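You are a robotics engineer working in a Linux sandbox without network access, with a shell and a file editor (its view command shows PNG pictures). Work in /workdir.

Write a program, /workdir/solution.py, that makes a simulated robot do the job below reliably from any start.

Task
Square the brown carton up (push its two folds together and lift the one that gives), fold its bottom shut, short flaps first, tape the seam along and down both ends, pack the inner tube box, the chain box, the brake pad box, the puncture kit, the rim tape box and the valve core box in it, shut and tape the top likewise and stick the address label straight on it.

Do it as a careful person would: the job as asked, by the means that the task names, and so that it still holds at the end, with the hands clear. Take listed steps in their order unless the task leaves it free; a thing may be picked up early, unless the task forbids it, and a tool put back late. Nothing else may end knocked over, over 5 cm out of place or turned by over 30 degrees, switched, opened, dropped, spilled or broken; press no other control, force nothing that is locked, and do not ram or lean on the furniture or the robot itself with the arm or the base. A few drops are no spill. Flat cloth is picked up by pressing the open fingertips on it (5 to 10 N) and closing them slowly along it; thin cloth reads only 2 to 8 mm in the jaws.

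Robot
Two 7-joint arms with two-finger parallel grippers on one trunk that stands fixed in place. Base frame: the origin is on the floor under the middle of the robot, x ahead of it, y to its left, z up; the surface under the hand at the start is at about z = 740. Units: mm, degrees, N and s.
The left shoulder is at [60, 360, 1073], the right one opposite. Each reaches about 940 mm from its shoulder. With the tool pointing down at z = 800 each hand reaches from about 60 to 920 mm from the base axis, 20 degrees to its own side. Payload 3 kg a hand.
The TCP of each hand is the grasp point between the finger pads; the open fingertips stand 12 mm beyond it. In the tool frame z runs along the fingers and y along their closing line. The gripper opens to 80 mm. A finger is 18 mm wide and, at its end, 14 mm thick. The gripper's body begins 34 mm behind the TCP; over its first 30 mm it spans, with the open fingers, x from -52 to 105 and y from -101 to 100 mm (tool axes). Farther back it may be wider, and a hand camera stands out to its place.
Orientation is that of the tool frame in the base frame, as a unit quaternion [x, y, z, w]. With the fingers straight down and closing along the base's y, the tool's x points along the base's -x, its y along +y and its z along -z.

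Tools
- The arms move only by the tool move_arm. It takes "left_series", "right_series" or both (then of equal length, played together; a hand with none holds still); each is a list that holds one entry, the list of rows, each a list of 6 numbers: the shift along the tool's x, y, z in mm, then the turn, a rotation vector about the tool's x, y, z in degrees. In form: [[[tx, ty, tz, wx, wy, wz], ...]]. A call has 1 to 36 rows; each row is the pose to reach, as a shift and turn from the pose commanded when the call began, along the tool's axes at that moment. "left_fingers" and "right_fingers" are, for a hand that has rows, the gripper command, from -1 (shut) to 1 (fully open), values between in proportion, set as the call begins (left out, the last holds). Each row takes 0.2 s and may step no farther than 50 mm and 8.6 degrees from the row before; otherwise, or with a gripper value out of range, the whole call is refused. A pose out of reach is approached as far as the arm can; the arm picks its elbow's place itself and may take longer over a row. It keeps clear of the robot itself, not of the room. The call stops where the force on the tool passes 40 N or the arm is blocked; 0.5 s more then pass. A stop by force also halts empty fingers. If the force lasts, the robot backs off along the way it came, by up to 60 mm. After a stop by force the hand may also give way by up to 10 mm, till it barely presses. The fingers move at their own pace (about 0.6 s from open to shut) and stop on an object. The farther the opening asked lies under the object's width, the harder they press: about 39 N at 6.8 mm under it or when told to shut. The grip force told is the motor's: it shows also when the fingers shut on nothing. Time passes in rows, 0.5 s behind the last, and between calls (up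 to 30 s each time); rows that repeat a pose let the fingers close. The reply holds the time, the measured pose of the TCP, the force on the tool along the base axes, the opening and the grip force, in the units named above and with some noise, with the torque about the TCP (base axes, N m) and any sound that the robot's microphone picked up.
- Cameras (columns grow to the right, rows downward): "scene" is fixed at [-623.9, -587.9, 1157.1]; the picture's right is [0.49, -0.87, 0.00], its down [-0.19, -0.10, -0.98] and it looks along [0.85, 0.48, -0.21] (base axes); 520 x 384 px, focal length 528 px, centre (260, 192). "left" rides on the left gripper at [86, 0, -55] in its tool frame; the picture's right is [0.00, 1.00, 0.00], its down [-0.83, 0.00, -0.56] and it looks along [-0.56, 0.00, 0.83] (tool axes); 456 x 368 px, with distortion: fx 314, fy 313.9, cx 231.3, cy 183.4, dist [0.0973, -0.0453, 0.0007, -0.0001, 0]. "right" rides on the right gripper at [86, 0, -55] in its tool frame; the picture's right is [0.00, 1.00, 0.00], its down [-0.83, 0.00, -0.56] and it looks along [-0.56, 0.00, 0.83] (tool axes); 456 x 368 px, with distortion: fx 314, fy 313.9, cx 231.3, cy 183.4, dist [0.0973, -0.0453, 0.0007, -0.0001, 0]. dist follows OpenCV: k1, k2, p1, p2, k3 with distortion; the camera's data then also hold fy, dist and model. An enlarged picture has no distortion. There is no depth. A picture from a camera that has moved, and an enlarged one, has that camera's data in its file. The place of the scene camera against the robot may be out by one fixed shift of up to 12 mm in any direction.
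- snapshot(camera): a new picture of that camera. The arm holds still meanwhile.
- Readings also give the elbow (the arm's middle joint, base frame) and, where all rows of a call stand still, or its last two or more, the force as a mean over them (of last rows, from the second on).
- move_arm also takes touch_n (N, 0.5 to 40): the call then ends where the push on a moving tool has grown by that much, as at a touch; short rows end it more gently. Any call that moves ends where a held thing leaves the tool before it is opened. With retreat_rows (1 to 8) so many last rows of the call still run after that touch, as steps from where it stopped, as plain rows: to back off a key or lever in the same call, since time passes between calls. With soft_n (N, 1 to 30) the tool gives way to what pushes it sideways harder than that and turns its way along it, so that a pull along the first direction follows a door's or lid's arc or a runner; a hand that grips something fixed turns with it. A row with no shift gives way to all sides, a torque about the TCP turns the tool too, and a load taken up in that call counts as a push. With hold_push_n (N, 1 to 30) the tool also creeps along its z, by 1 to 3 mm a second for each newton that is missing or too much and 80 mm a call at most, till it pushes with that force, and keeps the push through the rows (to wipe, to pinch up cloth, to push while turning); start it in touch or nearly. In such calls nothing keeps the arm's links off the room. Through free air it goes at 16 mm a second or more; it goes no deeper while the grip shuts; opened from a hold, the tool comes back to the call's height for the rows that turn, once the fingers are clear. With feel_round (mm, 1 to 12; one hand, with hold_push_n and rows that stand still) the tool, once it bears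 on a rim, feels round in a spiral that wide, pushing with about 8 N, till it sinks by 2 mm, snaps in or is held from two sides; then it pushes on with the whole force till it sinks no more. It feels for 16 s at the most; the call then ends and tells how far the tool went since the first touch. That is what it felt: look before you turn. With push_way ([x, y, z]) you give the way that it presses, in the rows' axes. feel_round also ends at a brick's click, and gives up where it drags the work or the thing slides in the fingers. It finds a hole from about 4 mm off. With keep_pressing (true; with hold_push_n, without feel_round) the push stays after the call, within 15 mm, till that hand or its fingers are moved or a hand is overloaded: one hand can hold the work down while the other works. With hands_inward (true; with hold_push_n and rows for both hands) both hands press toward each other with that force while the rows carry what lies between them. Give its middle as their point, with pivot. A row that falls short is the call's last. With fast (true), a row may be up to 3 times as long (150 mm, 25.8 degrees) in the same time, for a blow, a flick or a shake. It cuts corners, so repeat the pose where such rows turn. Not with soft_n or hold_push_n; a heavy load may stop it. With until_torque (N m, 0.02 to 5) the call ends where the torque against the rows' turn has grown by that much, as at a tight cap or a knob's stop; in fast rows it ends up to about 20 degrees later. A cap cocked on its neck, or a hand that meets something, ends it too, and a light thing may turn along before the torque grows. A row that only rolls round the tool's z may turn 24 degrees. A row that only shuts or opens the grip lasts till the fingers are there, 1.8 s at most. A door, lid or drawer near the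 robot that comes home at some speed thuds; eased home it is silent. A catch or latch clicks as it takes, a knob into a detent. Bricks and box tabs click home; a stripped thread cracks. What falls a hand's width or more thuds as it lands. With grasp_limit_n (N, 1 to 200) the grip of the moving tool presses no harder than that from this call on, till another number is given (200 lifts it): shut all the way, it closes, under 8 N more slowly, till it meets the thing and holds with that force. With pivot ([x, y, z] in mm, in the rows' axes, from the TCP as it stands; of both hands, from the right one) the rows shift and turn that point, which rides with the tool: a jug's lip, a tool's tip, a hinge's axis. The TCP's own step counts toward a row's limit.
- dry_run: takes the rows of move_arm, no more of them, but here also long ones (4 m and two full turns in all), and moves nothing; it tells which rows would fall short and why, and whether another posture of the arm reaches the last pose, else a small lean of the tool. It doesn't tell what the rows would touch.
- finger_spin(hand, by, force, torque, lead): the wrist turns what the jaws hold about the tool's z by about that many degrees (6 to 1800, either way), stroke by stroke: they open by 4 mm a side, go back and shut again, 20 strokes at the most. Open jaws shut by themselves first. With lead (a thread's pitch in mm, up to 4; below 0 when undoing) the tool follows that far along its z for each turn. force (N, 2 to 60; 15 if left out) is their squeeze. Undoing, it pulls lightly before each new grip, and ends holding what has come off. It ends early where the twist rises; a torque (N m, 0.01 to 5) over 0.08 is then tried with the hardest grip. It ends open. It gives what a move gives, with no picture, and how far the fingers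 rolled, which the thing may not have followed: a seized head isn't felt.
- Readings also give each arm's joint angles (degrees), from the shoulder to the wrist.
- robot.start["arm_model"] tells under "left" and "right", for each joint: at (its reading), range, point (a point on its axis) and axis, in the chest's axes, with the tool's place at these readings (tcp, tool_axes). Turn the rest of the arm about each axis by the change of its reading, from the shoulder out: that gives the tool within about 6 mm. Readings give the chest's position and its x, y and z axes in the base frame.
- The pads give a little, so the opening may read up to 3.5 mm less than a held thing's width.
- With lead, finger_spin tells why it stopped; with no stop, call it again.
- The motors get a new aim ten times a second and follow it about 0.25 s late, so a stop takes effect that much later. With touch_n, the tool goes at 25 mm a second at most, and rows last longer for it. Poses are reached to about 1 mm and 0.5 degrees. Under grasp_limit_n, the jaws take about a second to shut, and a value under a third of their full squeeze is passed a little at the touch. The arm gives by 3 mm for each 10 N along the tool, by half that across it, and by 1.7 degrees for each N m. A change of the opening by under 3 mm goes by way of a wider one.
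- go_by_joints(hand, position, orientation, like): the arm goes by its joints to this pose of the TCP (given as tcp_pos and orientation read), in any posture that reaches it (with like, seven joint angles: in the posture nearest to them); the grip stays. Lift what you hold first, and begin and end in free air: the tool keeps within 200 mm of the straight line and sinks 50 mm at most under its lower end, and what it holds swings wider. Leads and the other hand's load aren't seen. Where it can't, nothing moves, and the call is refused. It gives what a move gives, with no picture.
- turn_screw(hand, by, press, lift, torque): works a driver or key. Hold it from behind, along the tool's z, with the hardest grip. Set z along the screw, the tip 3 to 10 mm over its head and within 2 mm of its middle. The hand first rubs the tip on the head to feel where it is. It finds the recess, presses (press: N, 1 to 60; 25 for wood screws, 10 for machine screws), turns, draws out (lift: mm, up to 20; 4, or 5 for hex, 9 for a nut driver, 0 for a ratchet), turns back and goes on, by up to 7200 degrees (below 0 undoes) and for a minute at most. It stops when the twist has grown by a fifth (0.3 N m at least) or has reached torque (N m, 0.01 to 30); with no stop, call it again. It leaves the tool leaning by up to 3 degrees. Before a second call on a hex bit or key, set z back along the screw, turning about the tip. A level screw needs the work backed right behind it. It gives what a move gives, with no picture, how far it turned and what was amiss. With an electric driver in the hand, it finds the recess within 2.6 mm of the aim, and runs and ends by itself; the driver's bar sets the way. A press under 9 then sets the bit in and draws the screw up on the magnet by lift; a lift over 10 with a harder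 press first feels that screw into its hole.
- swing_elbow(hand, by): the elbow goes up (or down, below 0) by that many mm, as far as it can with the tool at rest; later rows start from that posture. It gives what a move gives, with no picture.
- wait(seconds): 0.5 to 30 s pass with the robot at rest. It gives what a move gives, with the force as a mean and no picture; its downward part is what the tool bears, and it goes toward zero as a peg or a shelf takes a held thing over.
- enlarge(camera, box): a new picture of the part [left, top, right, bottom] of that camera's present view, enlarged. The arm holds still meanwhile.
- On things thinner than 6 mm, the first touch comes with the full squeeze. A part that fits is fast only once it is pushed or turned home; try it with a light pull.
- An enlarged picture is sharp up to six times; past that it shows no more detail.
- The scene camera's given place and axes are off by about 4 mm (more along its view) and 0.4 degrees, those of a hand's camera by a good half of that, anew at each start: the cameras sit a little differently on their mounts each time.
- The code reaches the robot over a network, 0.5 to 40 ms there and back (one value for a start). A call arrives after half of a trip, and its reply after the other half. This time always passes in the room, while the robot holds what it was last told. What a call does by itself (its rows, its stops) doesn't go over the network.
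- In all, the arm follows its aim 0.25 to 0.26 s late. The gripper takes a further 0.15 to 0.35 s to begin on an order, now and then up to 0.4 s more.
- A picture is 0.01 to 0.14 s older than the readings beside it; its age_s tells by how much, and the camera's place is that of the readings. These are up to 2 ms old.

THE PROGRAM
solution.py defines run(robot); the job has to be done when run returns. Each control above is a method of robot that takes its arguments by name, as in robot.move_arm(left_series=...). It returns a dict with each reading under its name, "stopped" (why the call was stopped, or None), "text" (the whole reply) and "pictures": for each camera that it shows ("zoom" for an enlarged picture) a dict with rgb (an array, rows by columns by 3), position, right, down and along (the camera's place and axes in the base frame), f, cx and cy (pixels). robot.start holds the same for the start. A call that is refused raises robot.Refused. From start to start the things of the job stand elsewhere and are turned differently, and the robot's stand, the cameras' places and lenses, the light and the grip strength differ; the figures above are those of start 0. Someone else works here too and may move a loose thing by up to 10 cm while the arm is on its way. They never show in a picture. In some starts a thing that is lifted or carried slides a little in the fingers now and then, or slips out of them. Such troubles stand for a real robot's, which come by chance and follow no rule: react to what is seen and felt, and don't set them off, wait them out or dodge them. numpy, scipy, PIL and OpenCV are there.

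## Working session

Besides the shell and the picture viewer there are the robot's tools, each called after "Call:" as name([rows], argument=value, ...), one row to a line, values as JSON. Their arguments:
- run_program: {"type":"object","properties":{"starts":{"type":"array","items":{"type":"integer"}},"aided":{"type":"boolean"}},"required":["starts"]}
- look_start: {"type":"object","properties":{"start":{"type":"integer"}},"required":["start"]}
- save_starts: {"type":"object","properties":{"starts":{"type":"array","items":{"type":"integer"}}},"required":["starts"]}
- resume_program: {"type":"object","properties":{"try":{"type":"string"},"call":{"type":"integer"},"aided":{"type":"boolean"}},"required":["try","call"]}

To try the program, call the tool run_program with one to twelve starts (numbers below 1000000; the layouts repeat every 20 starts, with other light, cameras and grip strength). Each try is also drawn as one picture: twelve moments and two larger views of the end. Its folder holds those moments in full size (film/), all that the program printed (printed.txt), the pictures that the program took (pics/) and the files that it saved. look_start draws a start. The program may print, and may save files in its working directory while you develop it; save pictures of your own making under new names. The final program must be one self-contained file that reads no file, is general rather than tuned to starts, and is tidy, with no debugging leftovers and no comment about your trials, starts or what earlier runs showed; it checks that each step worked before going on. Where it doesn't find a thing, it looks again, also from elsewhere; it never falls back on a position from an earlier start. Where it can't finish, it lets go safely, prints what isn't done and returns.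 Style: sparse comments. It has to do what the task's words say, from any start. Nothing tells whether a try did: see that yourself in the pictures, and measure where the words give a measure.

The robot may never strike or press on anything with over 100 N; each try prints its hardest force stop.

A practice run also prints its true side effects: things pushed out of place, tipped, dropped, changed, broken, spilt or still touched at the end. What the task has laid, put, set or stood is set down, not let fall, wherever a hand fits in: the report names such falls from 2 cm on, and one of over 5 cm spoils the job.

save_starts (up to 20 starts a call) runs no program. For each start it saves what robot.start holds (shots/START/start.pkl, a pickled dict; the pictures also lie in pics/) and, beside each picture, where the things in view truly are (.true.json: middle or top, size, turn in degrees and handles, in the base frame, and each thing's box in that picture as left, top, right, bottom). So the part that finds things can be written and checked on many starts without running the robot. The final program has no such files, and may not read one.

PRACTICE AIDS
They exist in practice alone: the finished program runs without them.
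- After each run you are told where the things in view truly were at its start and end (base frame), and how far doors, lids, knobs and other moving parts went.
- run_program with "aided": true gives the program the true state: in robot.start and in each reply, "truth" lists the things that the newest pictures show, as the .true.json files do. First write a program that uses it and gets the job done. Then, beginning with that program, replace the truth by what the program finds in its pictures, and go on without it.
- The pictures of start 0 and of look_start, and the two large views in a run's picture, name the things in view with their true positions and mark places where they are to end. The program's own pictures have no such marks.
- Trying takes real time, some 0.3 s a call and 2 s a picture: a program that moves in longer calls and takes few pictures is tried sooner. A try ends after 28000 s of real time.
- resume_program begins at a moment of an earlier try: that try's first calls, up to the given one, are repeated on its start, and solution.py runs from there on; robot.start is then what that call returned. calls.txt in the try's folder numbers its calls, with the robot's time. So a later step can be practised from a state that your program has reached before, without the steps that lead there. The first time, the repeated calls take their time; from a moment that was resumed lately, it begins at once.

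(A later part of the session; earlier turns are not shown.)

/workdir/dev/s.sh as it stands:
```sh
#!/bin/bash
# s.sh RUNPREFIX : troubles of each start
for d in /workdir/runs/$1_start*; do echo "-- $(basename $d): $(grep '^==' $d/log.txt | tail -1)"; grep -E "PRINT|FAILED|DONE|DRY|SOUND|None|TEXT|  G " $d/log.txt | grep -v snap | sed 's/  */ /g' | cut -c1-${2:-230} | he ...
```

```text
truly, at the start (base frame, mm): brown carton middle [389.0, 35.0, 742.0], turned -76.0 degrees; inner tube box middle [337.0, 233.0, 761.0], turned -1.0 degrees; brown carton inside top [346.0, 24.0, 818.0], turned -76.0 degrees; chain box middle [337.0, 345.0, 754.0], turned 37.0 degrees; brake pad box middle [599.0, 81.0, 755.0], turned -121.0 degrees; puncture kit middle [481.0, 350.0, 751.0], turned -135.0 degrees; rim tape box middle [460.0, 236.0, 752.0], turned -105.0 degrees; valve core box middle [653.0, 254.0, 752.0], turned 71.0 degrees; address label middle [454.0, -465.0, 815.0], turned -77.0 degrees; leaflet middle [788.0, -58.0, 873.0], turned -91.0 degrees; brown carton back top flap middle [511.0, -90.0, 751.0], turned to 0.0 degrees (shut 90.0, open 0.0); red tape gun middle [435.0, -288.0, 769.0], turned -1.0 degrees; brown carton back wall middle [425.0, -111.0, 751.0], turned to 178.0 degrees (shut 90.0, open 0.0); sprocket spacer middle [553.0, 455.0, 755.0], turned -90.0 degrees; brown carton left top flap middle [463.0, 89.0, 748.0], turned to 0.0 degrees (shut 90.0, open 0.0); sprocket spacer middle [628.0, 455.0, 755.0], turned -90.0 degrees
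truly, at the end (base frame, mm): brown carton middle [492.0, -6.0, 792.0], turned -163.0 degrees; address label middle [479.0, 39.0, 845.0], turned -72.0 degrees; brown carton front top flap middle [480.0, 31.0, 843.0], turned to 90.2 degrees (shut 90.0, open 0.0); brown carton back top flap middle [455.0, 104.0, 843.0], turned to 90.1 degrees (shut 90.0, open 0.0); brown carton right top flap middle [397.0, 46.0, 839.0], turned to 89.9 degrees (shut 90.0, open 0.0); brown carton left top flap middle [538.0, 88.0, 839.0], turned to 89.9 degrees (shut 90.0, open 0.0); brown carton back wall middle [444.0, 140.0, 792.0], turned to 91.0 degrees (shut 90.0, open 0.0); brown carton right wall middle [361.0, 34.0, 792.0], turned to 89.0 degrees (shut 90.0, open 0.0); brown carton left wall middle [575.0, 100.0, 792.0], turned to 89.0 degrees (shut 90.0, open 0.0); red tape gun middle [447.0, -285.0, 769.0], turned -2.0 degrees; brown carton back bottom flap middle [455.0, 104.0, 742.0], turned to 90.0 degrees (shut 90.0, open 0.0); sprocket spacer middle [553.0, 455.0, 755.0], turned -90.0 degrees; leaflet middle [788.0, -58.0, 873.0], turned -91.0 degrees; sprocket spacer middle [628.0, 455.0, 755.0], turned -90.0 degrees
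truly, parts that move: brown carton back top flap turns from 90 (shut) to 0 (open) degrees: 0 at the start, -116.9 to 90.3 on the way, 90.1 at the end; brown carton back wall turns from 90 (shut) to 0 (open) degrees: 178 at the start, 45.3 to 178 on the way, 91 at the end; brown carton left top flap turns from 90 (shut) to 0 (open) degrees: 0 at the start, -130.6 to 133.3 on the way, 89.9 at the end; brown carton back bottom flap turns from 90 (shut) to 0 (open) degrees: 0 at the start, 0 to 90.3 on the way, 90 at the end; brown carton right bottom flap turns from 90 (shut) to 0 (open) degrees: -0 at the start, -0 to 164.8 on the way, 89.7 at the end; brown carton right top flap turns from 90 (shut) to 0 (open) degrees: -0 at the start, -119.9 to 130.8 on the way, 89.9 at the end; brown carton front top flap turns from 90 (shut) to 0 (open) degrees: 0 at the start, -117.1 to 90.5 on the way, 90.2 at the end; brown carton left wall turns from 90 (shut) to 0 (open) degrees: 2 at the start, 2 to 134.7 on the way, 89 at the end

start 354: the program ran to its end; ended at 805 s after 458 calls; force stops 0; side effects: none; picture: runs/091_start354/film.png
truly, at the start (base frame, mm): inner tube box middle [407.0, 175.0, 761.0], turned -11.0 degrees; brown carton inside top [381.0, -29.0, 818.0], turned -77.0 degrees; chain box middle [387.0, 321.0, 754.0], turned 130.0 degrees; brake pad box middle [624.0, 62.0, 755.0], turned 67.0 degrees; puncture kit middle [565.0, 217.0, 751.0], turned -171.0 degrees; rim tape box middle [662.0, 174.0, 752.0], turned 118.0 degrees; valve core box middle [661.0, 323.0, 752.0], turned -150.0 degrees; address label middle [473.0, -501.0, 815.0], turned -103.0 degrees; brown carton back wall middle [458.0, -165.0, 751.0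], turned to 178.0 degrees (shut 90.0, open 0.0); brown carton back top flap middle [544.0, -145.0, 751.0], turned to 0.0 degrees (shut 90.0, open 0.0); brown carton right wall middle [466.0, -199.0, 744.0], turned to 2.0 degrees (shut 90.0, open 0.0); red tape gun middle [518.0, -326.0, 769.0], turned 10.0 degrees; brown carton back bottom flap middle [371.0, -185.0, 751.0], turned to 0.0 degrees (shut 90.0, open 0.0); brown carton right bottom flap middle [383.0, -218.0, 744.0], turned to -0.0 degrees (shut 90.0, open 0.0); sprocket spacer middle [603.0, 405.0, 755.0], turned -90.0 degrees; brown carton front top flap middle [511.0, 1.0, 742.0], turned to 0.0 degrees (shut 90.0, open 0.0)
truly, at the end (base frame, mm): brown carton middle [493.0, -7.0, 792.0], turned -163.0 degrees; address label middle [481.0, 38.0, 845.0], turned -73.0 degrees; brown carton front top flap middle [482.0, 30.0, 843.0], turned to 90.2 degrees (shut 90.0, open 0.0); brown carton back top flap middle [457.0, 103.0, 843.0], turned to 90.2 degrees (shut 90.0, open 0.0); brown carton right top flap middle [399.0, 46.0, 839.0], turned to 89.9 degrees (shut 90.0, open 0.0); brown carton left top flap middle [540.0, 87.0, 839.0], turned to 89.9 degrees (shut 90.0, open 0.0); brown carton back wall middle [446.0, 140.0, 792.0], turned to 91.2 degrees (shut 90.0, open 0.0); brown carton right wall middle [362.0, 34.0, 792.0], turned to 88.8 degrees (shut 90.0, open 0.0); brown carton left wall middle [576.0, 99.0, 792.0], turned to 88.8 degrees (shut 90.0, open 0.0); sprocket spacer middle [603.0, 405.0, 755.0], turned -90.0 degrees; red tape gun middle [525.0, -336.0, 769.0], turned 8.0 degrees; sprocket spacer middle [678.0, 405.0, 755.0], turned -90.0 degrees
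truly, parts that move: brown carton back wall turns from 90 (shut) to 0 (open) degrees: 178 at the start, 46.6 to 178 on the way, 91.2 at the end; brown carton back top flap turns from 90 (shut) to 0 (open) degrees: 0 at the start, -120.1 to 90.3 on the way, 90.2 at the end; brown carton right wall turns from 90 (shut) to 0 (open) degrees: 2 at the start, 2 to 133.4 on the way, 88.8 at the end; brown carton back bottom flap turns from 90 (shut) to 0 (open) degrees: 0 at the start, 0 to 90.3 on the way, 90 at the end; brown carton right bottom flap turns from 90 (shut) to 0 (open) degrees: -0 at the start, -0 to 161.2 on the way, 89.7 at the end; brown carton front top flap turns from 90 (shut) to 0 (open) degrees: 0 at the start, -115.2 to 90.3 on the way, 90.2 at the end; brown carton left top flap turns from 90 (shut) to 0 (open) degrees: 0 at the start, -128.4 to 141.6 on the way, 89.9 at the end; brown carton left wall turns from 90 (shut) to 0 (open) degrees: 2 at the start, 2 to 133.4 on the way, 88.8 at the end

start 355: the program ran to its end; ended at 817 s after 477 calls; force stops 0; side effects: none; picture: runs/091_start355/film.png
truly, at the start (base frame, mm): brown carton middle [425.0, 29.0, 742.0], turned -78.0 degrees; inner tube box middle [499.0, 229.0, 761.0], turned -161.0 degrees; brown carton inside top [381.0, 19.0, 818.0], turned -78.0 degrees; chain box middle [469.0, 378.0, 754.0], turned 1.0 degrees; brake pad box middle [693.0, 265.0, 755.0], turned 96.0 degrees; puncture kit middle [678.0, -1.0, 751.0], turned -36.0 degrees; rim tape box middle [673.0, 110.0, 752.0], turned 51.0 degrees; valve core box middle [617.0, 313.0, 752.0], turned 108.0 degrees; address label middle [402.0, -470.0, 815.0], turned -79.0 degrees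; brown carton back top flap middle [543.0, -99.0, 751.0], turned to 0.0 degrees (shut 90.0, open 0.0); red tape gun middle [473.0, -293.0, 769.0], turned 4.0 degrees; sprocket spacer middle [603.0, 455.0, 755.0], turned -90.0 degrees; brown carton back wall middle [456.0, -118.0, 751.0], turned to 178.0 degrees (shut 90.0, open 0.0); brown carton left top flap middle [501.0, 81.0, 748.0], turned to 0.0 degrees (shut 90.0, open 0.0); leaflet middle [881.0, -40.0, 873.0], turned -76.0 degrees; brown carton left wall middle [418.0, 63.0, 748.0], turned to 2.0 degrees (shut 90.0, open 0.0)
truly, at the end (base frame, mm): brown carton middle [515.0, 17.0, 792.0], turned -162.0 degrees; address label middle [501.0, 61.0, 845.0], turned -72.0 degrees; brown carton back top flap middle [477.0, 126.0, 843.0], turned to 90.1 degrees (shut 90.0, open 0.0); brown carton front top flap middle [503.0, 53.0, 843.0], turned to 90.2 degrees (shut 90.0, open 0.0); brown carton right top flap middle [420.0, 68.0, 839.0], turned to 89.9 degrees (shut 90.0, open 0.0); brown carton left top flap middle [560.0, 112.0, 839.0], turned to 89.9 degrees (shut 90.0, open 0.0); brown carton back wall middle [465.0, 162.0, 792.0], turned to 90.9 degrees (shut 90.0, open 0.0); brown carton left wall middle [596.0, 124.0, 792.0], turned to 89.1 degrees (shut 90.0, open 0.0); brown carton right wall middle [383.0, 55.0, 792.0], turned to 89.1 degrees (shut 90.0, open 0.0); red tape gun middle [480.0, -286.0, 769.0], turned 1.0 degrees; sprocket spacer middle [603.0, 455.0, 755.0], turned -90.0 degrees; sprocket spacer middle [678.0, 455.0, 755.0], turned -90.0 degrees
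truly, parts that move: brown carton back top flap turns from 90 (shut) to 0 (open) degrees: 0 at the start, -121.7 to 90.3 on the way, 90.1 at the end; brown carton back wall turns from 90 (shut) to 0 (open) degrees: 178 at the start, 45.5 to 178 on the way, 90.9 at the end; brown carton left top flap turns from 90 (shut) to 0 (open) degrees: 0 at the start, -122.2 to 132.4 on the way, 89.9 at the end; brown carton left wall turns from 90 (shut) to 0 (open) degrees: 2 at the start, 2 to 134.5 on the way, 89.1 at the end; brown carton back bottom flap turns from 90 (shut) to 0 (open) degrees: 0 at the start, 0 to 90.3 on the way, 90 at the end; brown carton right top flap turns from 90 (shut) to 0 (open) degrees: -0 at the start, -123.9 to 131.4 on the way, 89.9 at the end; brown carton right wall turns from 90 (shut) to 0 (open) degrees: 2 at the start, 2 to 92.7 on the way, 89.1 at the end; brown carton front top flap turns from 90 (shut) to 0 (open) degrees: 0 at the start, -114.5 to 90.5 on the way, 90.2 at the end
pack the brake pad box: stopped in row 7 (left hand): the held thing left the tool; the commanded pose is now the measured one
pack the chain box: stopped in row 7 (left hand): the held thing left the tool; the commanded pose is now the measured one

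start 356: the program ran to its end; ended at 777 s after 448 calls; force stops 0; side effects: none; picture: runs/091_start356/film.png
truly, at the start (base frame, mm): brown carton middle [614.0, 18.0, 742.0], turned -92.0 degrees; inner tube box middle [579.0, 225.0, 761.0], turned 163.0 degrees; brown carton inside top [570.0, 20.0, 818.0], turned -92.0 degrees; chain box middle [540.0, 366.0, 754.0], turned -18.0 degrees; brake pad box middle [724.0, 203.0, 755.0], turned -64.0 degrees; puncture kit middle [638.0, 343.0, 751.0], turned 93.0 degrees; rim tape box middle [803.0, 113.0, 752.0], turned -85.0 degrees; valve core box middle [830.0, 219.0, 752.0], turned 37.0 degrees; address label middle [647.0, -467.0, 815.0], turned -96.0 degrees; brown carton back bottom flap middle [520.0, -128.0, 751.0], turned to 0.0 degrees (shut 90.0, open 0.0); brown carton back wall middle [609.0, -132.0, 751.0], turned to 178.0 degrees (shut 90.0, open 0.0); brown carton front bottom flap middle [526.0, 22.0, 742.0], turned to 0.0 degrees (shut 90.0, open 0.0); brown carton left bottom flap middle [531.0, 57.0, 748.0], turned to 0.0 degrees (shut 90.0, open 0.0); brown carton back top flap middle [697.0, -135.0, 751.0], turned to 0.0 degrees (shut 90.0, open 0.0); brown carton left wall middle [616.0, 53.0, 748.0], turned to 2.0 degrees (shut 90.0, open 0.0); brown carton front top flap middle [703.0, 15.0, 742.0], turned to 0.0 degrees (shut 90.0, open 0.0)
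truly, at the end (base frame, mm): brown carton middle [593.0, -97.0, 792.0], turned -162.0 degrees; address label middle [575.0, -53.0, 845.0], turned -72.0 degrees; brown carton front top flap middle [581.0, -61.0, 843.0], turned to 90.2 degrees (shut 90.0, open 0.0); brown carton back top flap middle [556.0, 12.0, 843.0], turned to 90.1 degrees (shut 90.0, open 0.0); brown carton right top flap middle [498.0, -48.0, 839.0], turned to 89.9 degrees (shut 90.0, open 0.0); brown carton left top flap middle [638.0, -1.0, 839.0], turned to 89.9 degrees (shut 90.0, open 0.0); brown carton back wall middle [544.0, 48.0, 792.0], turned to 90.3 degrees (shut 90.0, open 0.0); brown carton right wall middle [462.0, -60.0, 792.0], turned to 89.7 degrees (shut 90.0, open 0.0); brown carton left wall middle [674.0, 11.0, 792.0], turned to 89.7 degrees (shut 90.0, open 0.0); red tape gun middle [669.0, -311.0, 769.0], turned -4.0 degrees; label feeder middle [673.0, -470.0, 777.0], turned -96.0 degrees
truly, parts that move: brown carton back bottom flap turns from 90 (shut) to 0 (open) degrees: 0 at the start, 0 to 90 on the way, 90 at the end; brown carton back wall turns from 90 (shut) to 0 (open) degrees: 178 at the start, 45.4 to 178 on the way, 90.3 at the end; brown carton front bottom flap turns from 90 (shut) to 0 (open) degrees: 0 at the start, 0 to 90 on the way, 90 at the end; brown carton left bottom flap turns from 90 (shut) to 0 (open) degrees: 0 at the start, 0 to 161.9 on the way, 89.7 at the end; brown carton back top flap turns from 90 (shut) to 0 (open) degrees: 0 at the start, -117.9 to 90.3 on the way, 90.1 at the end; brown carton left wall turns from 90 (shut) to 0 (open) degrees: 2 at the start, 2 to 134.6 on the way, 89.7 at the end; brown carton front top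 flap turns from 90 (shut) to 0 (open) degrees: 0 at the start, -117.3 to 90.6 on the way, 90.2 at the end; brown carton right bottom flap turns from 90 (shut) to 0 (open) degrees: -0 at the start, -0 to 164.8 on the way, 89.7 at the end

start 357: the program ran to its end; ended at 773 s after 439 calls; force stops 0; side effects: none; picture: runs/091_start357/film.png
truly, at the start (base frame, mm): brown carton middle [494.0, 114.0, 742.0], turned -94.0 degrees; inner tube box middle [506.0, 411.0, 761.0], turned 74.0 degrees; brown carton inside top [449.0, 117.0, 818.0], turned -94.0 degrees; chain box middle [378.0, 412.0, 754.0], turned -131.0 degrees; brake pad box middle [405.0, 294.0, 755.0], turned -66.0 degrees; puncture kit middle [636.0, 324.0, 751.0], turned 147.0 degrees; rim tape box middle [701.0, 116.0, 752.0], turned -53.0 degrees; valve core box middle [729.0, 320.0, 752.0], turned -17.0 degrees; address label middle [509.0, -414.0, 815.0], turned -75.0 degrees; brown carton back wall middle [484.0, -36.0, 751.0], turned to 178.0 degrees (shut 90.0, open 0.0); brown carton back bottom flap middle [396.0, -30.0, 751.0], turned to 0.0 degrees (shut 90.0, open 0.0); brown carton back top flap middle [573.0, -41.0, 751.0], turned to 0.0 degrees (shut 90.0, open 0.0); brown carton left bottom flap middle [411.0, 154.0, 748.0], turned to 0.0 degrees (shut 90.0, open 0.0); brown carton left wall middle [496.0, 149.0, 748.0], turned to 2.0 degrees (shut 90.0, open 0.0); sprocket spacer middle [603.0, 505.0, 755.0], turned -90.0 degrees; brown carton front bottom flap middle [405.0, 119.0, 742.0], turned to 0.0 degrees (shut 90.0, open 0.0)
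truly, at the end (base frame, mm): brown carton middle [557.0, 39.0, 792.0], turned -164.0 degrees; address label middle [544.0, 81.0, 845.0], turned -74.0 degrees; brown carton front top flap middle [546.0, 76.0, 843.0], turned to 90.2 degrees (shut 90.0, open 0.0); brown carton back top flap middle [520.0, 149.0, 843.0], turned to 90.2 degrees (shut 90.0, open 0.0); brown carton right top flap middle [462.0, 93.0, 839.0], turned to 89.9 degrees (shut 90.0, open 0.0); brown carton left top flap middle [604.0, 132.0, 839.0], turned to 89.9 degrees (shut 90.0, open 0.0); brown carton back wall middle [509.0, 185.0, 792.0], turned to 91.9 degrees (shut 90.0, open 0.0); brown carton right wall middle [426.0, 81.0, 792.0], turned to 88.1 degrees (shut 90.0, open 0.0); brown carton left wall middle [641.0, 144.0, 792.0], turned to 88.1 degrees (shut 90.0, open 0.0); red tape gun middle [545.0, -237.0, 769.0], turned 6.0 degrees; sprocket spacer middle [603.0, 505.0, 755.0], turned -90.0 degrees; sprocket spacer middle [678.0, 505.0, 755.0], turned -90.0 degrees
truly, parts that move: brown carton back wall turns from 90 (shut) to 0 (open) degrees: 178 at the start, 45 to 178 on the way, 91.9 at the end; brown carton back bottom flap turns from 90 (shut) to 0 (open) degrees: 0 at the start, 0 to 90.3 on the way, 90 at the end; brown carton back top flap turns from 90 (shut) to 0 (open) degrees: 0 at the start, -118.6 to 90.3 on the way, 90.2 at the end; brown carton left bottom flap turns from 90 (shut) to 0 (open) degrees: 0 at the start, 0 to 167.5 on the way, 89.7 at the end; brown carton left wall turns from 90 (shut) to 0 (open) degrees: 2 at the start, 2 to 135 on the way, 88.1 at the end; brown carton front bottom flap turns from 90 (shut) to 0 (open) degrees: 0 at the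 start, 0 to 90.3 on the way, 90 at the end; brown carton left top flap turns from 90 (shut) to 0 (open) degrees: 0 at the start, -127.8 to 137.1 on the way, 89.9 at the end; brown carton right top flap turns from 90 (shut) to 0 (open) degrees: -0 at the start, -117 to 126.2 on the way, 89.9 at the end

start 359: the program ran to its end; ended at 793 s after 456 calls; force stops 0; side effects: none; picture: runs/091_start359/film.png
truly, at the start (base frame, mm): inner tube box middle [367.0, 181.0, 761.0], turned -21.0 degrees; brown carton inside top [425.0, -18.0, 818.0], turned -74.0 degrees; chain box middle [392.0, 328.0, 754.0], turned -167.0 degrees; brake pad box middle [490.0, 229.0, 755.0], turned -118.0 degrees; puncture kit middle [651.0, 139.0, 751.0], turned 78.0 degrees; rim tape box middle [646.0, 29.0, 752.0], turned 59.0 degrees; valve core box middle [618.0, 270.0, 752.0], turned -134.0 degrees; address label middle [500.0, -518.0, 815.0], turned -85.0 degrees; brown carton back wall middle [509.0, -150.0, 751.0], turned to 178.0 degrees (shut 90.0, open 0.0); red tape gun middle [497.0, -330.0, 769.0], turned -9.0 degrees; brown carton back bottom flap middle [423.0, -175.0, 751.0], turned to 0.0 degrees (shut 90.0, open 0.0); brown carton right bottom flap middle [437.0, -207.0, 744.0], turned to -0.0 degrees (shut 90.0, open 0.0); sprocket spacer middle [603.0, 405.0, 755.0], turned -90.0 degrees; sprocket spacer middle [678.0, 405.0, 755.0], turned -90.0 degrees; brown carton back top flap middle [594.0, -126.0, 751.0], turned to 0.0 degrees (shut 90.0, open 0.0); sprocket spacer middle [753.0, 405.0, 755.0], turned -90.0 degrees
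truly, at the end (base frame, mm): brown carton middle [514.0, -27.0, 792.0], turned -162.0 degrees; address label middle [499.0, 17.0, 845.0], turned -73.0 degrees; brown carton front top flap middle [503.0, 10.0, 843.0], turned to 90.2 degrees (shut 90.0, open 0.0); brown carton back top flap middle [476.0, 82.0, 843.0], turned to 90.1 degrees (shut 90.0, open 0.0); brown carton right top flap middle [419.0, 24.0, 839.0], turned to 89.9 degrees (shut 90.0, open 0.0); brown carton left top flap middle [560.0, 68.0, 839.0], turned to 89.9 degrees (shut 90.0, open 0.0); brown carton back wall middle [465.0, 119.0, 792.0], turned to 91.2 degrees (shut 90.0, open 0.0); brown carton right wall middle [383.0, 12.0, 792.0], turned to 88.8 degrees (shut 90.0, open 0.0); brown carton left wall middle [596.0, 80.0, 792.0], turned to 88.8 degrees (shut 90.0, open 0.0); red tape gun middle [501.0, -331.0, 769.0], turned -10.0 degrees; sprocket spacer middle [603.0, 405.0, 755.0], turned -90.0 degrees; sprocket spacer middle [678.0, 405.0, 755.0], turned -90.0 degrees
truly, parts that move: brown carton back wall turns from 90 (shut) to 0 (open) degrees: 178 at the start, 45.9 to 178 on the way, 91.2 at the end; brown carton back bottom flap turns from 90 (shut) to 0 (open) degrees: 0 at the start, 0 to 90.3 on the way, 90 at the end; brown carton right bottom flap turns from 90 (shut) to 0 (open) degrees: -0 at the start, -0 to 168 on the way, 89.7 at the end; brown carton back top flap turns from 90 (shut) to 0 (open) degrees: 0 at the start, -117.7 to 90.3 on the way, 90.1 at the end; brown carton left top flap turns from 90 (shut) to 0 (open) degrees: 0 at the start, -125 to 134.6 on the way, 89.9 at the end; brown carton front top flap turns from 90 (shut) to 0 (open) degrees: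 0 at the start, -120.4 to 90.5 on the way, 90.2 at the end; brown carton left wall turns from 90 (shut) to 0 (open) degrees: 2 at the start, 2 to 134.1 on the way, 88.8 at the end; brown carton left bottom flap turns from 90 (shut) to 0 (open) degrees: 0 at the start, 0 to 162.3 on the way, 89.7 at the end

start 361: the program ran to its end; ended at 783 s after 451 calls; force stops 0; side effects: none; picture: runs/091_start361/film.png
truly, at the start (base frame, mm): brown carton middle [501.0, -10.0, 742.0], turned -74.0 degrees; inner tube box middle [402.0, 183.0, 761.0], turned 5.0 degrees; brown carton inside top [458.0, -22.0, 818.0], turned -74.0 degrees; chain box middle [365.0, 294.0, 754.0], turned 157.0 degrees; brake pad box middle [528.0, 175.0, 755.0], turned -5.0 degrees; puncture kit middle [512.0, 277.0, 751.0], turned -67.0 degrees; rim tape box middle [669.0, 108.0, 752.0], turned -6.0 degrees; valve core box middle [762.0, 182.0, 752.0], turned -117.0 degrees; address label middle [470.0, -504.0, 815.0], turned -99.0 degrees; sprocket spacer middle [603.0, 405.0, 755.0], turned -90.0 degrees; sprocket spacer middle [678.0, 405.0, 755.0], turned -90.0 degrees; brown carton back wall middle [542.0, -154.0, 751.0], turned to 178.0 degrees (shut 90.0, open 0.0); brown carton back bottom flap middle [456.0, -179.0, 751.0], turned to 0.0 degrees (shut 90.0, open 0.0); brown carton right bottom flap middle [470.0, -211.0, 744.0], turned to -0.0 degrees (shut 90.0, open 0.0); twelve-tooth sprocket middle [613.0, 490.0, 756.0], turned -90.0 degrees; red tape gun middle [546.0, -327.0, 769.0], turned 2.0 degrees
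truly, at the end (base frame, mm): brown carton middle [558.0, -53.0, 792.0], turned -164.0 degrees; address label middle [550.0, -8.0, 845.0], turned -74.0 degrees; brown carton front top flap middle [547.0, -16.0, 843.0], turned to 90.2 degrees (shut 90.0, open 0.0); brown carton back top flap middle [521.0, 57.0, 843.0], turned to 90.1 degrees (shut 90.0, open 0.0); brown carton right top flap middle [463.0, 1.0, 839.0], turned to 89.9 degrees (shut 90.0, open 0.0); brown carton left top flap middle [605.0, 40.0, 839.0], turned to 89.9 degrees (shut 90.0, open 0.0); brown carton back wall middle [510.0, 93.0, 792.0], turned to 92.0 degrees (shut 90.0, open 0.0); brown carton right wall middle [426.0, -11.0, 792.0], turned to 88.0 degrees (shut 90.0, open 0.0); brown carton left wall middle [641.0, 52.0, 792.0], turned to 88.0 degrees (shut 90.0, open 0.0); red tape gun middle [552.0, -319.0, 769.0], turned 1.0 degrees; sprocket spacer middle [603.0, 405.0, 755.0], turned -90.0 degrees; sprocket spacer middle [678.0, 405.0, 755.0], turned -90.0 degrees
truly, parts that move: brown carton back wall turns from 90 (shut) to 0 (open) degrees: 178 at the start, 46 to 178 on the way, 92 at the end; brown carton back bottom flap turns from 90 (shut) to 0 (open) degrees: 0 at the start, 0 to 90.3 on the way, 90 at the end; brown carton right bottom flap turns from 90 (shut) to 0 (open) degrees: -0 at the start, -0 to 165 on the way, 89.7 at the end; brown carton left top flap turns from 90 (shut) to 0 (open) degrees: 0 at the start, -122.1 to 131.6 on the way, 89.9 at the end; brown carton left wall turns from 90 (shut) to 0 (open) degrees: 2 at the start, 2 to 134 on the way, 88 at the end; brown carton front top flap turns from 90 (shut) to 0 (open) degrees: 0 at the start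, -116.5 to 90.4 on the way, 90.2 at the end; brown carton left bottom flap turns from 90 (shut) to 0 (open) degrees: 0 at the start, 0 to 164.9 on the way, 89.7 at the end; brown carton front bottom flap turns from 90 (shut) to 0 (open) degrees: 0 at the start, 0 to 90.3 on the way, 90 at the end

start 362: the program ran to its end; ended at 815 s after 455 calls; force stops 1, the hardest at 40 N; side effects: none; picture: runs/091_start362/film.png
truly, at the start (base frame, mm): brown carton middle [423.0, 100.0, 742.0], turned -90.0 degrees; inner tube box middle [420.0, 412.0, 761.0], turned 117.0 degrees; brown carton inside top [378.0, 100.0, 818.0], turned -90.0 degrees; chain box middle [314.0, 415.0, 754.0], turned 84.0 degrees; brake pad box middle [600.0, 31.0, 755.0], turned -131.0 degrees; puncture kit middle [638.0, 167.0, 751.0], turned -103.0 degrees; rim tape box middle [671.0, 353.0, 752.0], turned 76.0 degrees; valve core box middle [512.0, 381.0, 752.0], turned -127.0 degrees; address label middle [423.0, -410.0, 815.0], turned -90.0 degrees; leaflet middle [787.0, 25.0, 873.0], turned -90.0 degrees; sprocket spacer middle [553.0, 505.0, 755.0], turned -90.0 degrees; brown carton back top flap middle [512.0, -50.0, 751.0], turned to 0.0 degrees (shut 90.0, open 0.0); sprocket spacer middle [628.0, 505.0, 755.0], turned -90.0 degrees; brown carton front top flap middle [512.0, 100.0, 742.0], turned to 0.0 degrees (shut 90.0, open 0.0); twelve-tooth sprocket middle [563.0, 590.0, 756.0], turned -90.0 degrees; brown carton left top flap middle [508.0, 135.0, 748.0], turned to 0.0 degrees (shut 90.0, open 0.0)
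truly, at the end (base frame, mm): brown carton middle [493.0, 35.0, 792.0], turned -162.0 degrees; address label middle [479.0, 78.0, 845.0], turned -72.0 degrees; brown carton front top flap middle [481.0, 72.0, 843.0], turned to 90.2 degrees (shut 90.0, open 0.0); brown carton back top flap middle [457.0, 145.0, 843.0], turned to 90.2 degrees (shut 90.0, open 0.0); brown carton right top flap middle [399.0, 86.0, 839.0], turned to 89.9 degrees (shut 90.0, open 0.0); brown carton left top flap middle [539.0, 131.0, 839.0], turned to 89.9 degrees (shut 90.0, open 0.0); brown carton back wall middle [445.0, 181.0, 792.0], turned to 90.2 degrees (shut 90.0, open 0.0); brown carton right wall middle [363.0, 74.0, 792.0], turned to 89.8 degrees (shut 90.0, open 0.0); brown carton left wall middle [575.0, 143.0, 792.0], turned to 89.8 degrees (shut 90.0, open 0.0); red tape gun middle [452.0, -265.0, 769.0], turned -2.0 degrees; leaflet middle [787.0, 25.0, 873.0], turned -90.0 degrees; sprocket spacer middle [553.0, 505.0, 755.0], turned -90.0 degrees; sprocket spacer middle [628.0, 505.0, 755.0], turned -90.0 degrees
truly, parts that move: brown carton back top flap turns from 90 (shut) to 0 (open) degrees: 0 at the start, -118.7 to 90.3 on the way, 90.2 at the end; brown carton front top flap turns from 90 (shut) to 0 (open) degrees: 0 at the start, -120.5 to 90.3 on the way, 90.2 at the end; brown carton left top flap turns from 90 (shut) to 0 (open) degrees: 0 at the start, -126.8 to 133.3 on the way, 89.9 at the end; brown carton left wall turns from 90 (shut) to 0 (open) degrees: 2 at the start, 2 to 134.5 on the way, 89.8 at the end; brown carton left bottom flap turns from 90 (shut) to 0 (open) degrees: 0 at the start, 0 to 166.3 on the way, 89.7 at the end; brown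 carton right top flap turns from 90 (shut) to 0 (open) degrees: -0 at the start, -121 to 132.2 on the way, 89.9 at the end; brown carton back wall turns from 90 (shut) to 0 (open) degrees: 178 at the start, 45.5 to 178 on the way, 90.2 at the end; brown carton back bottom flap turns from 90 (shut) to 0 (open) degrees: 0 at the start, 0 to 90.2 on the way, 90 at the end
open the top flaps: stopped in row 4 (left hand): the force on the tool passed its limit at 40 N (the readings are from after the stop); the commanded pose is now the measured one

start 373: the program ran to its end; ended at 341 s after 229 calls; force stops 0; side effects: none; picture: runs/091_start373/film.png
truly, at the start (base frame, mm): brown carton middle [525.0, 167.0, 742.0], turned -70.0 degrees; inner tube box middle [465.0, 456.0, 761.0], turned 90.0 degrees; brown carton inside top [483.0, 152.0, 818.0], turned -70.0 degrees; chain box middle [368.0, 450.0, 754.0], turned 26.0 degrees; brake pad box middle [662.0, 454.0, 755.0], turned 1.0 degrees; puncture kit middle [693.0, 345.0, 751.0], turned -44.0 degrees; rim tape box middle [501.0, 344.0, 752.0], turned -154.0 degrees; valve core box middle [563.0, 467.0, 752.0], turned 43.0 degrees; address label middle [434.0, -353.0, 815.0], turned -100.0 degrees; brown carton back bottom flap middle [494.0, -4.0, 751.0], turned to 0.0 degrees (shut 90.0, open 0.0); brown carton front bottom flap middle [442.0, 136.0, 742.0], turned to 0.0 degrees (shut 90.0, open 0.0); brown carton left bottom flap middle [433.0, 171.0, 748.0], turned to 0.0 degrees (shut 90.0, open 0.0); brown carton back wall middle [577.0, 26.0, 751.0], turned to 178.0 degrees (shut 90.0, open 0.0); brown carton left wall middle [513.0, 200.0, 748.0], turned to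 2.0 degrees (shut 90.0, open 0.0); brown carton left top flap middle [593.0, 229.0, 748.0], turned to 0.0 degrees (shut 90.0, open 0.0); brown carton back top flap middle [660.0, 57.0, 751.0], turned to 0.0 degrees (shut 90.0, open 0.0)
truly, at the end (base frame, mm): brown carton middle [460.0, 312.0, 866.0], turned 166.0 degrees; inner tube box middle [465.0, 456.0, 761.0], turned 90.0 degrees; chain box middle [368.0, 450.0, 754.0], turned 26.0 degrees; brake pad box middle [662.0, 454.0, 755.0], turned 1.0 degrees; puncture kit middle [693.0, 345.0, 751.0], turned -44.0 degrees; rim tape box middle [501.0, 344.0, 752.0], turned -154.0 degrees; valve core box middle [563.0, 467.0, 752.0], turned 43.0 degrees; address label middle [434.0, -353.0, 815.0], turned -100.0 degrees; brown carton front bottom flap middle [454.0, 286.0, 945.0], turned to 43.6 degrees (shut 90.0, open 0.0); brown carton back bottom flap middle [429.0, 189.0, 944.0], turned to 44.3 degrees (shut 90.0, open 0.0); brown carton right bottom flap middle [370.0, 255.0, 915.0], turned to 86.6 degrees (shut 90.0, open 0.0); brown carton left bottom flap middle [513.0, 220.0, 914.0], turned to 88.8 degrees (shut 90.0, open 0.0); brown carton back wall middle [423.0, 163.0, 866.0], turned to 90.3 degrees (shut 90.0, open 0.0); brown carton left wall middle [550.0, 211.0, 866.0], turned to 89.7 degrees (shut 90.0, open 0.0); brown carton right wall middle [333.0, 264.0, 866.0], turned to 89.7 degrees (shut 90.0, open 0.0); red tape gun middle [323.0, 100.0, 774.0], turned 27.0 degrees
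truly, parts that move: brown carton back bottom flap turns from 90 (shut) to 0 (open) degrees: 0 at the start, 0 to 87.4 on the way, 44.3 at the end; brown carton front bottom flap turns from 90 (shut) to 0 (open) degrees: 0 at the start, 0 to 86.7 on the way, 43.6 at the end; brown carton left bottom flap turns from 90 (shut) to 0 (open) degrees: 0 at the start, 0 to 166.7 on the way, 88.8 at the end; brown carton back wall turns from 90 (shut) to 0 (open) degrees: 178 at the start, 45.7 to 178 on the way, 90.3 at the end; brown carton left wall turns from 90 (shut) to 0 (open) degrees: 2 at the start, 2 to 134.3 on the way, 89.7 at the end; brown carton left top flap turns from 90 (shut) to 0 (open) degrees: 0 at the start, 0 to 0.8 on the way, 0.8 at the end; brown carton back top flap turns from 90 (shut) to 0 (open) degrees: 0 at the start, -0.1 to 0.1 on the way, -0.1 at the end; brown carton front top flap turns from 90 (shut) to 0 (open) degrees: 0 at the start, 0 to 1.7 on the way, 1.7 at the end
tape the bottom: stopped in row 12 (right hand): the held thing left the tool; the commanded pose is now the measured one
tape the bottom: the tape gun is not to be seen
tape the bottom: the tape gun is not to be seen
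tape the bottom: the tape gun is not to be seen
tape the bottom: the tape gun is not to be seen
```

```bash
cd /workdir; dev/s.sh 091 150 14 | grep -v ' G droop\|^DONE'
```

```text
-- 091_start342: == 21 press the label down (call 439, 765s)
-- 091_start344: == 21 press the label down (call 426, 737s)
-- 091_start345: == 21 press the label down (call 436, 767s)
 433 find_label None 0.1s
-- 091_start352: == 21 press the label down (call 445, 782s)
-- 091_start354: == 21 press the label down (call 444, 786s)
-- 091_start355: == 21 press the label down (call 462, 796s)
PRINT pack the brake pad box: stopped in row 7 (left hand): the held thing left the tool; the commanded pose is now the measured one
PRINT pack the chain box: stopped in row 7 (left hand): the held thing left the tool; the commanded pose is now the measured one
-- 091_start356: == 21 press the label down (call 434, 758s)
 325 find_gun None 0.6s
-- 091_start357: == 21 press the label down (call 425, 752s)
-- 091_start359: == 21 press the label down (call 442, 772s)
-- 091_start361: == 21 press the label down (call 437, 764s)
-- 091_start362: == 21 press the label down (call 441, 796s)
PRINT open the top flaps: stopped in row 4 (left hand): the force on the tool passed its limit at 40 N (the readings are from after the stop); the com
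-- 091_start373: == 6 tape the bottom (call 71, 132s)
 85 SOUND ['heard: thud']
PRINT tape the bottom: stopped in row 12 (right hand): the held thing left the tool; the commanded pose is now the measured one
 95 find_gun None 0.7s
 97 find_gun None 0.5s
 109 find_gun None 2.4s
PRINT tape the bottom: the tape gun is not to be seen
 130 find_gun None 0.5s
 132 find_gun None 0.5s
 144 find_gun None 2.4s
PRINT tape the bottom: the tape gun is not to be seen
 164 find_gun None 0.6s
 166 find_gun None 0.6s
 177 find_gun None 2.5s
PRINT tape the bottom: the tape gun is not to be seen
```

```bash
cd /workdir; ls; wc -l src/*.py; ls runs 2>/dev/null | tail -15
```

```text
dev
pics
runs
shots
solution.py
src
start0
tmp
   160 src/a_geom.py
   301 src/b_arm.py
   220 src/c_vision.py
   236 src/d_things.py
   212 src/e_poses.py
   922 src/f_job.py
    12 src/z_run.py
  2063 total
090_start322
090_start333
090_start338
091_start342
091_start344
091_start345
091_start352
091_start354
091_start355
091_start356
091_start357
091_start359
091_start361
091_start362
091_start373
```

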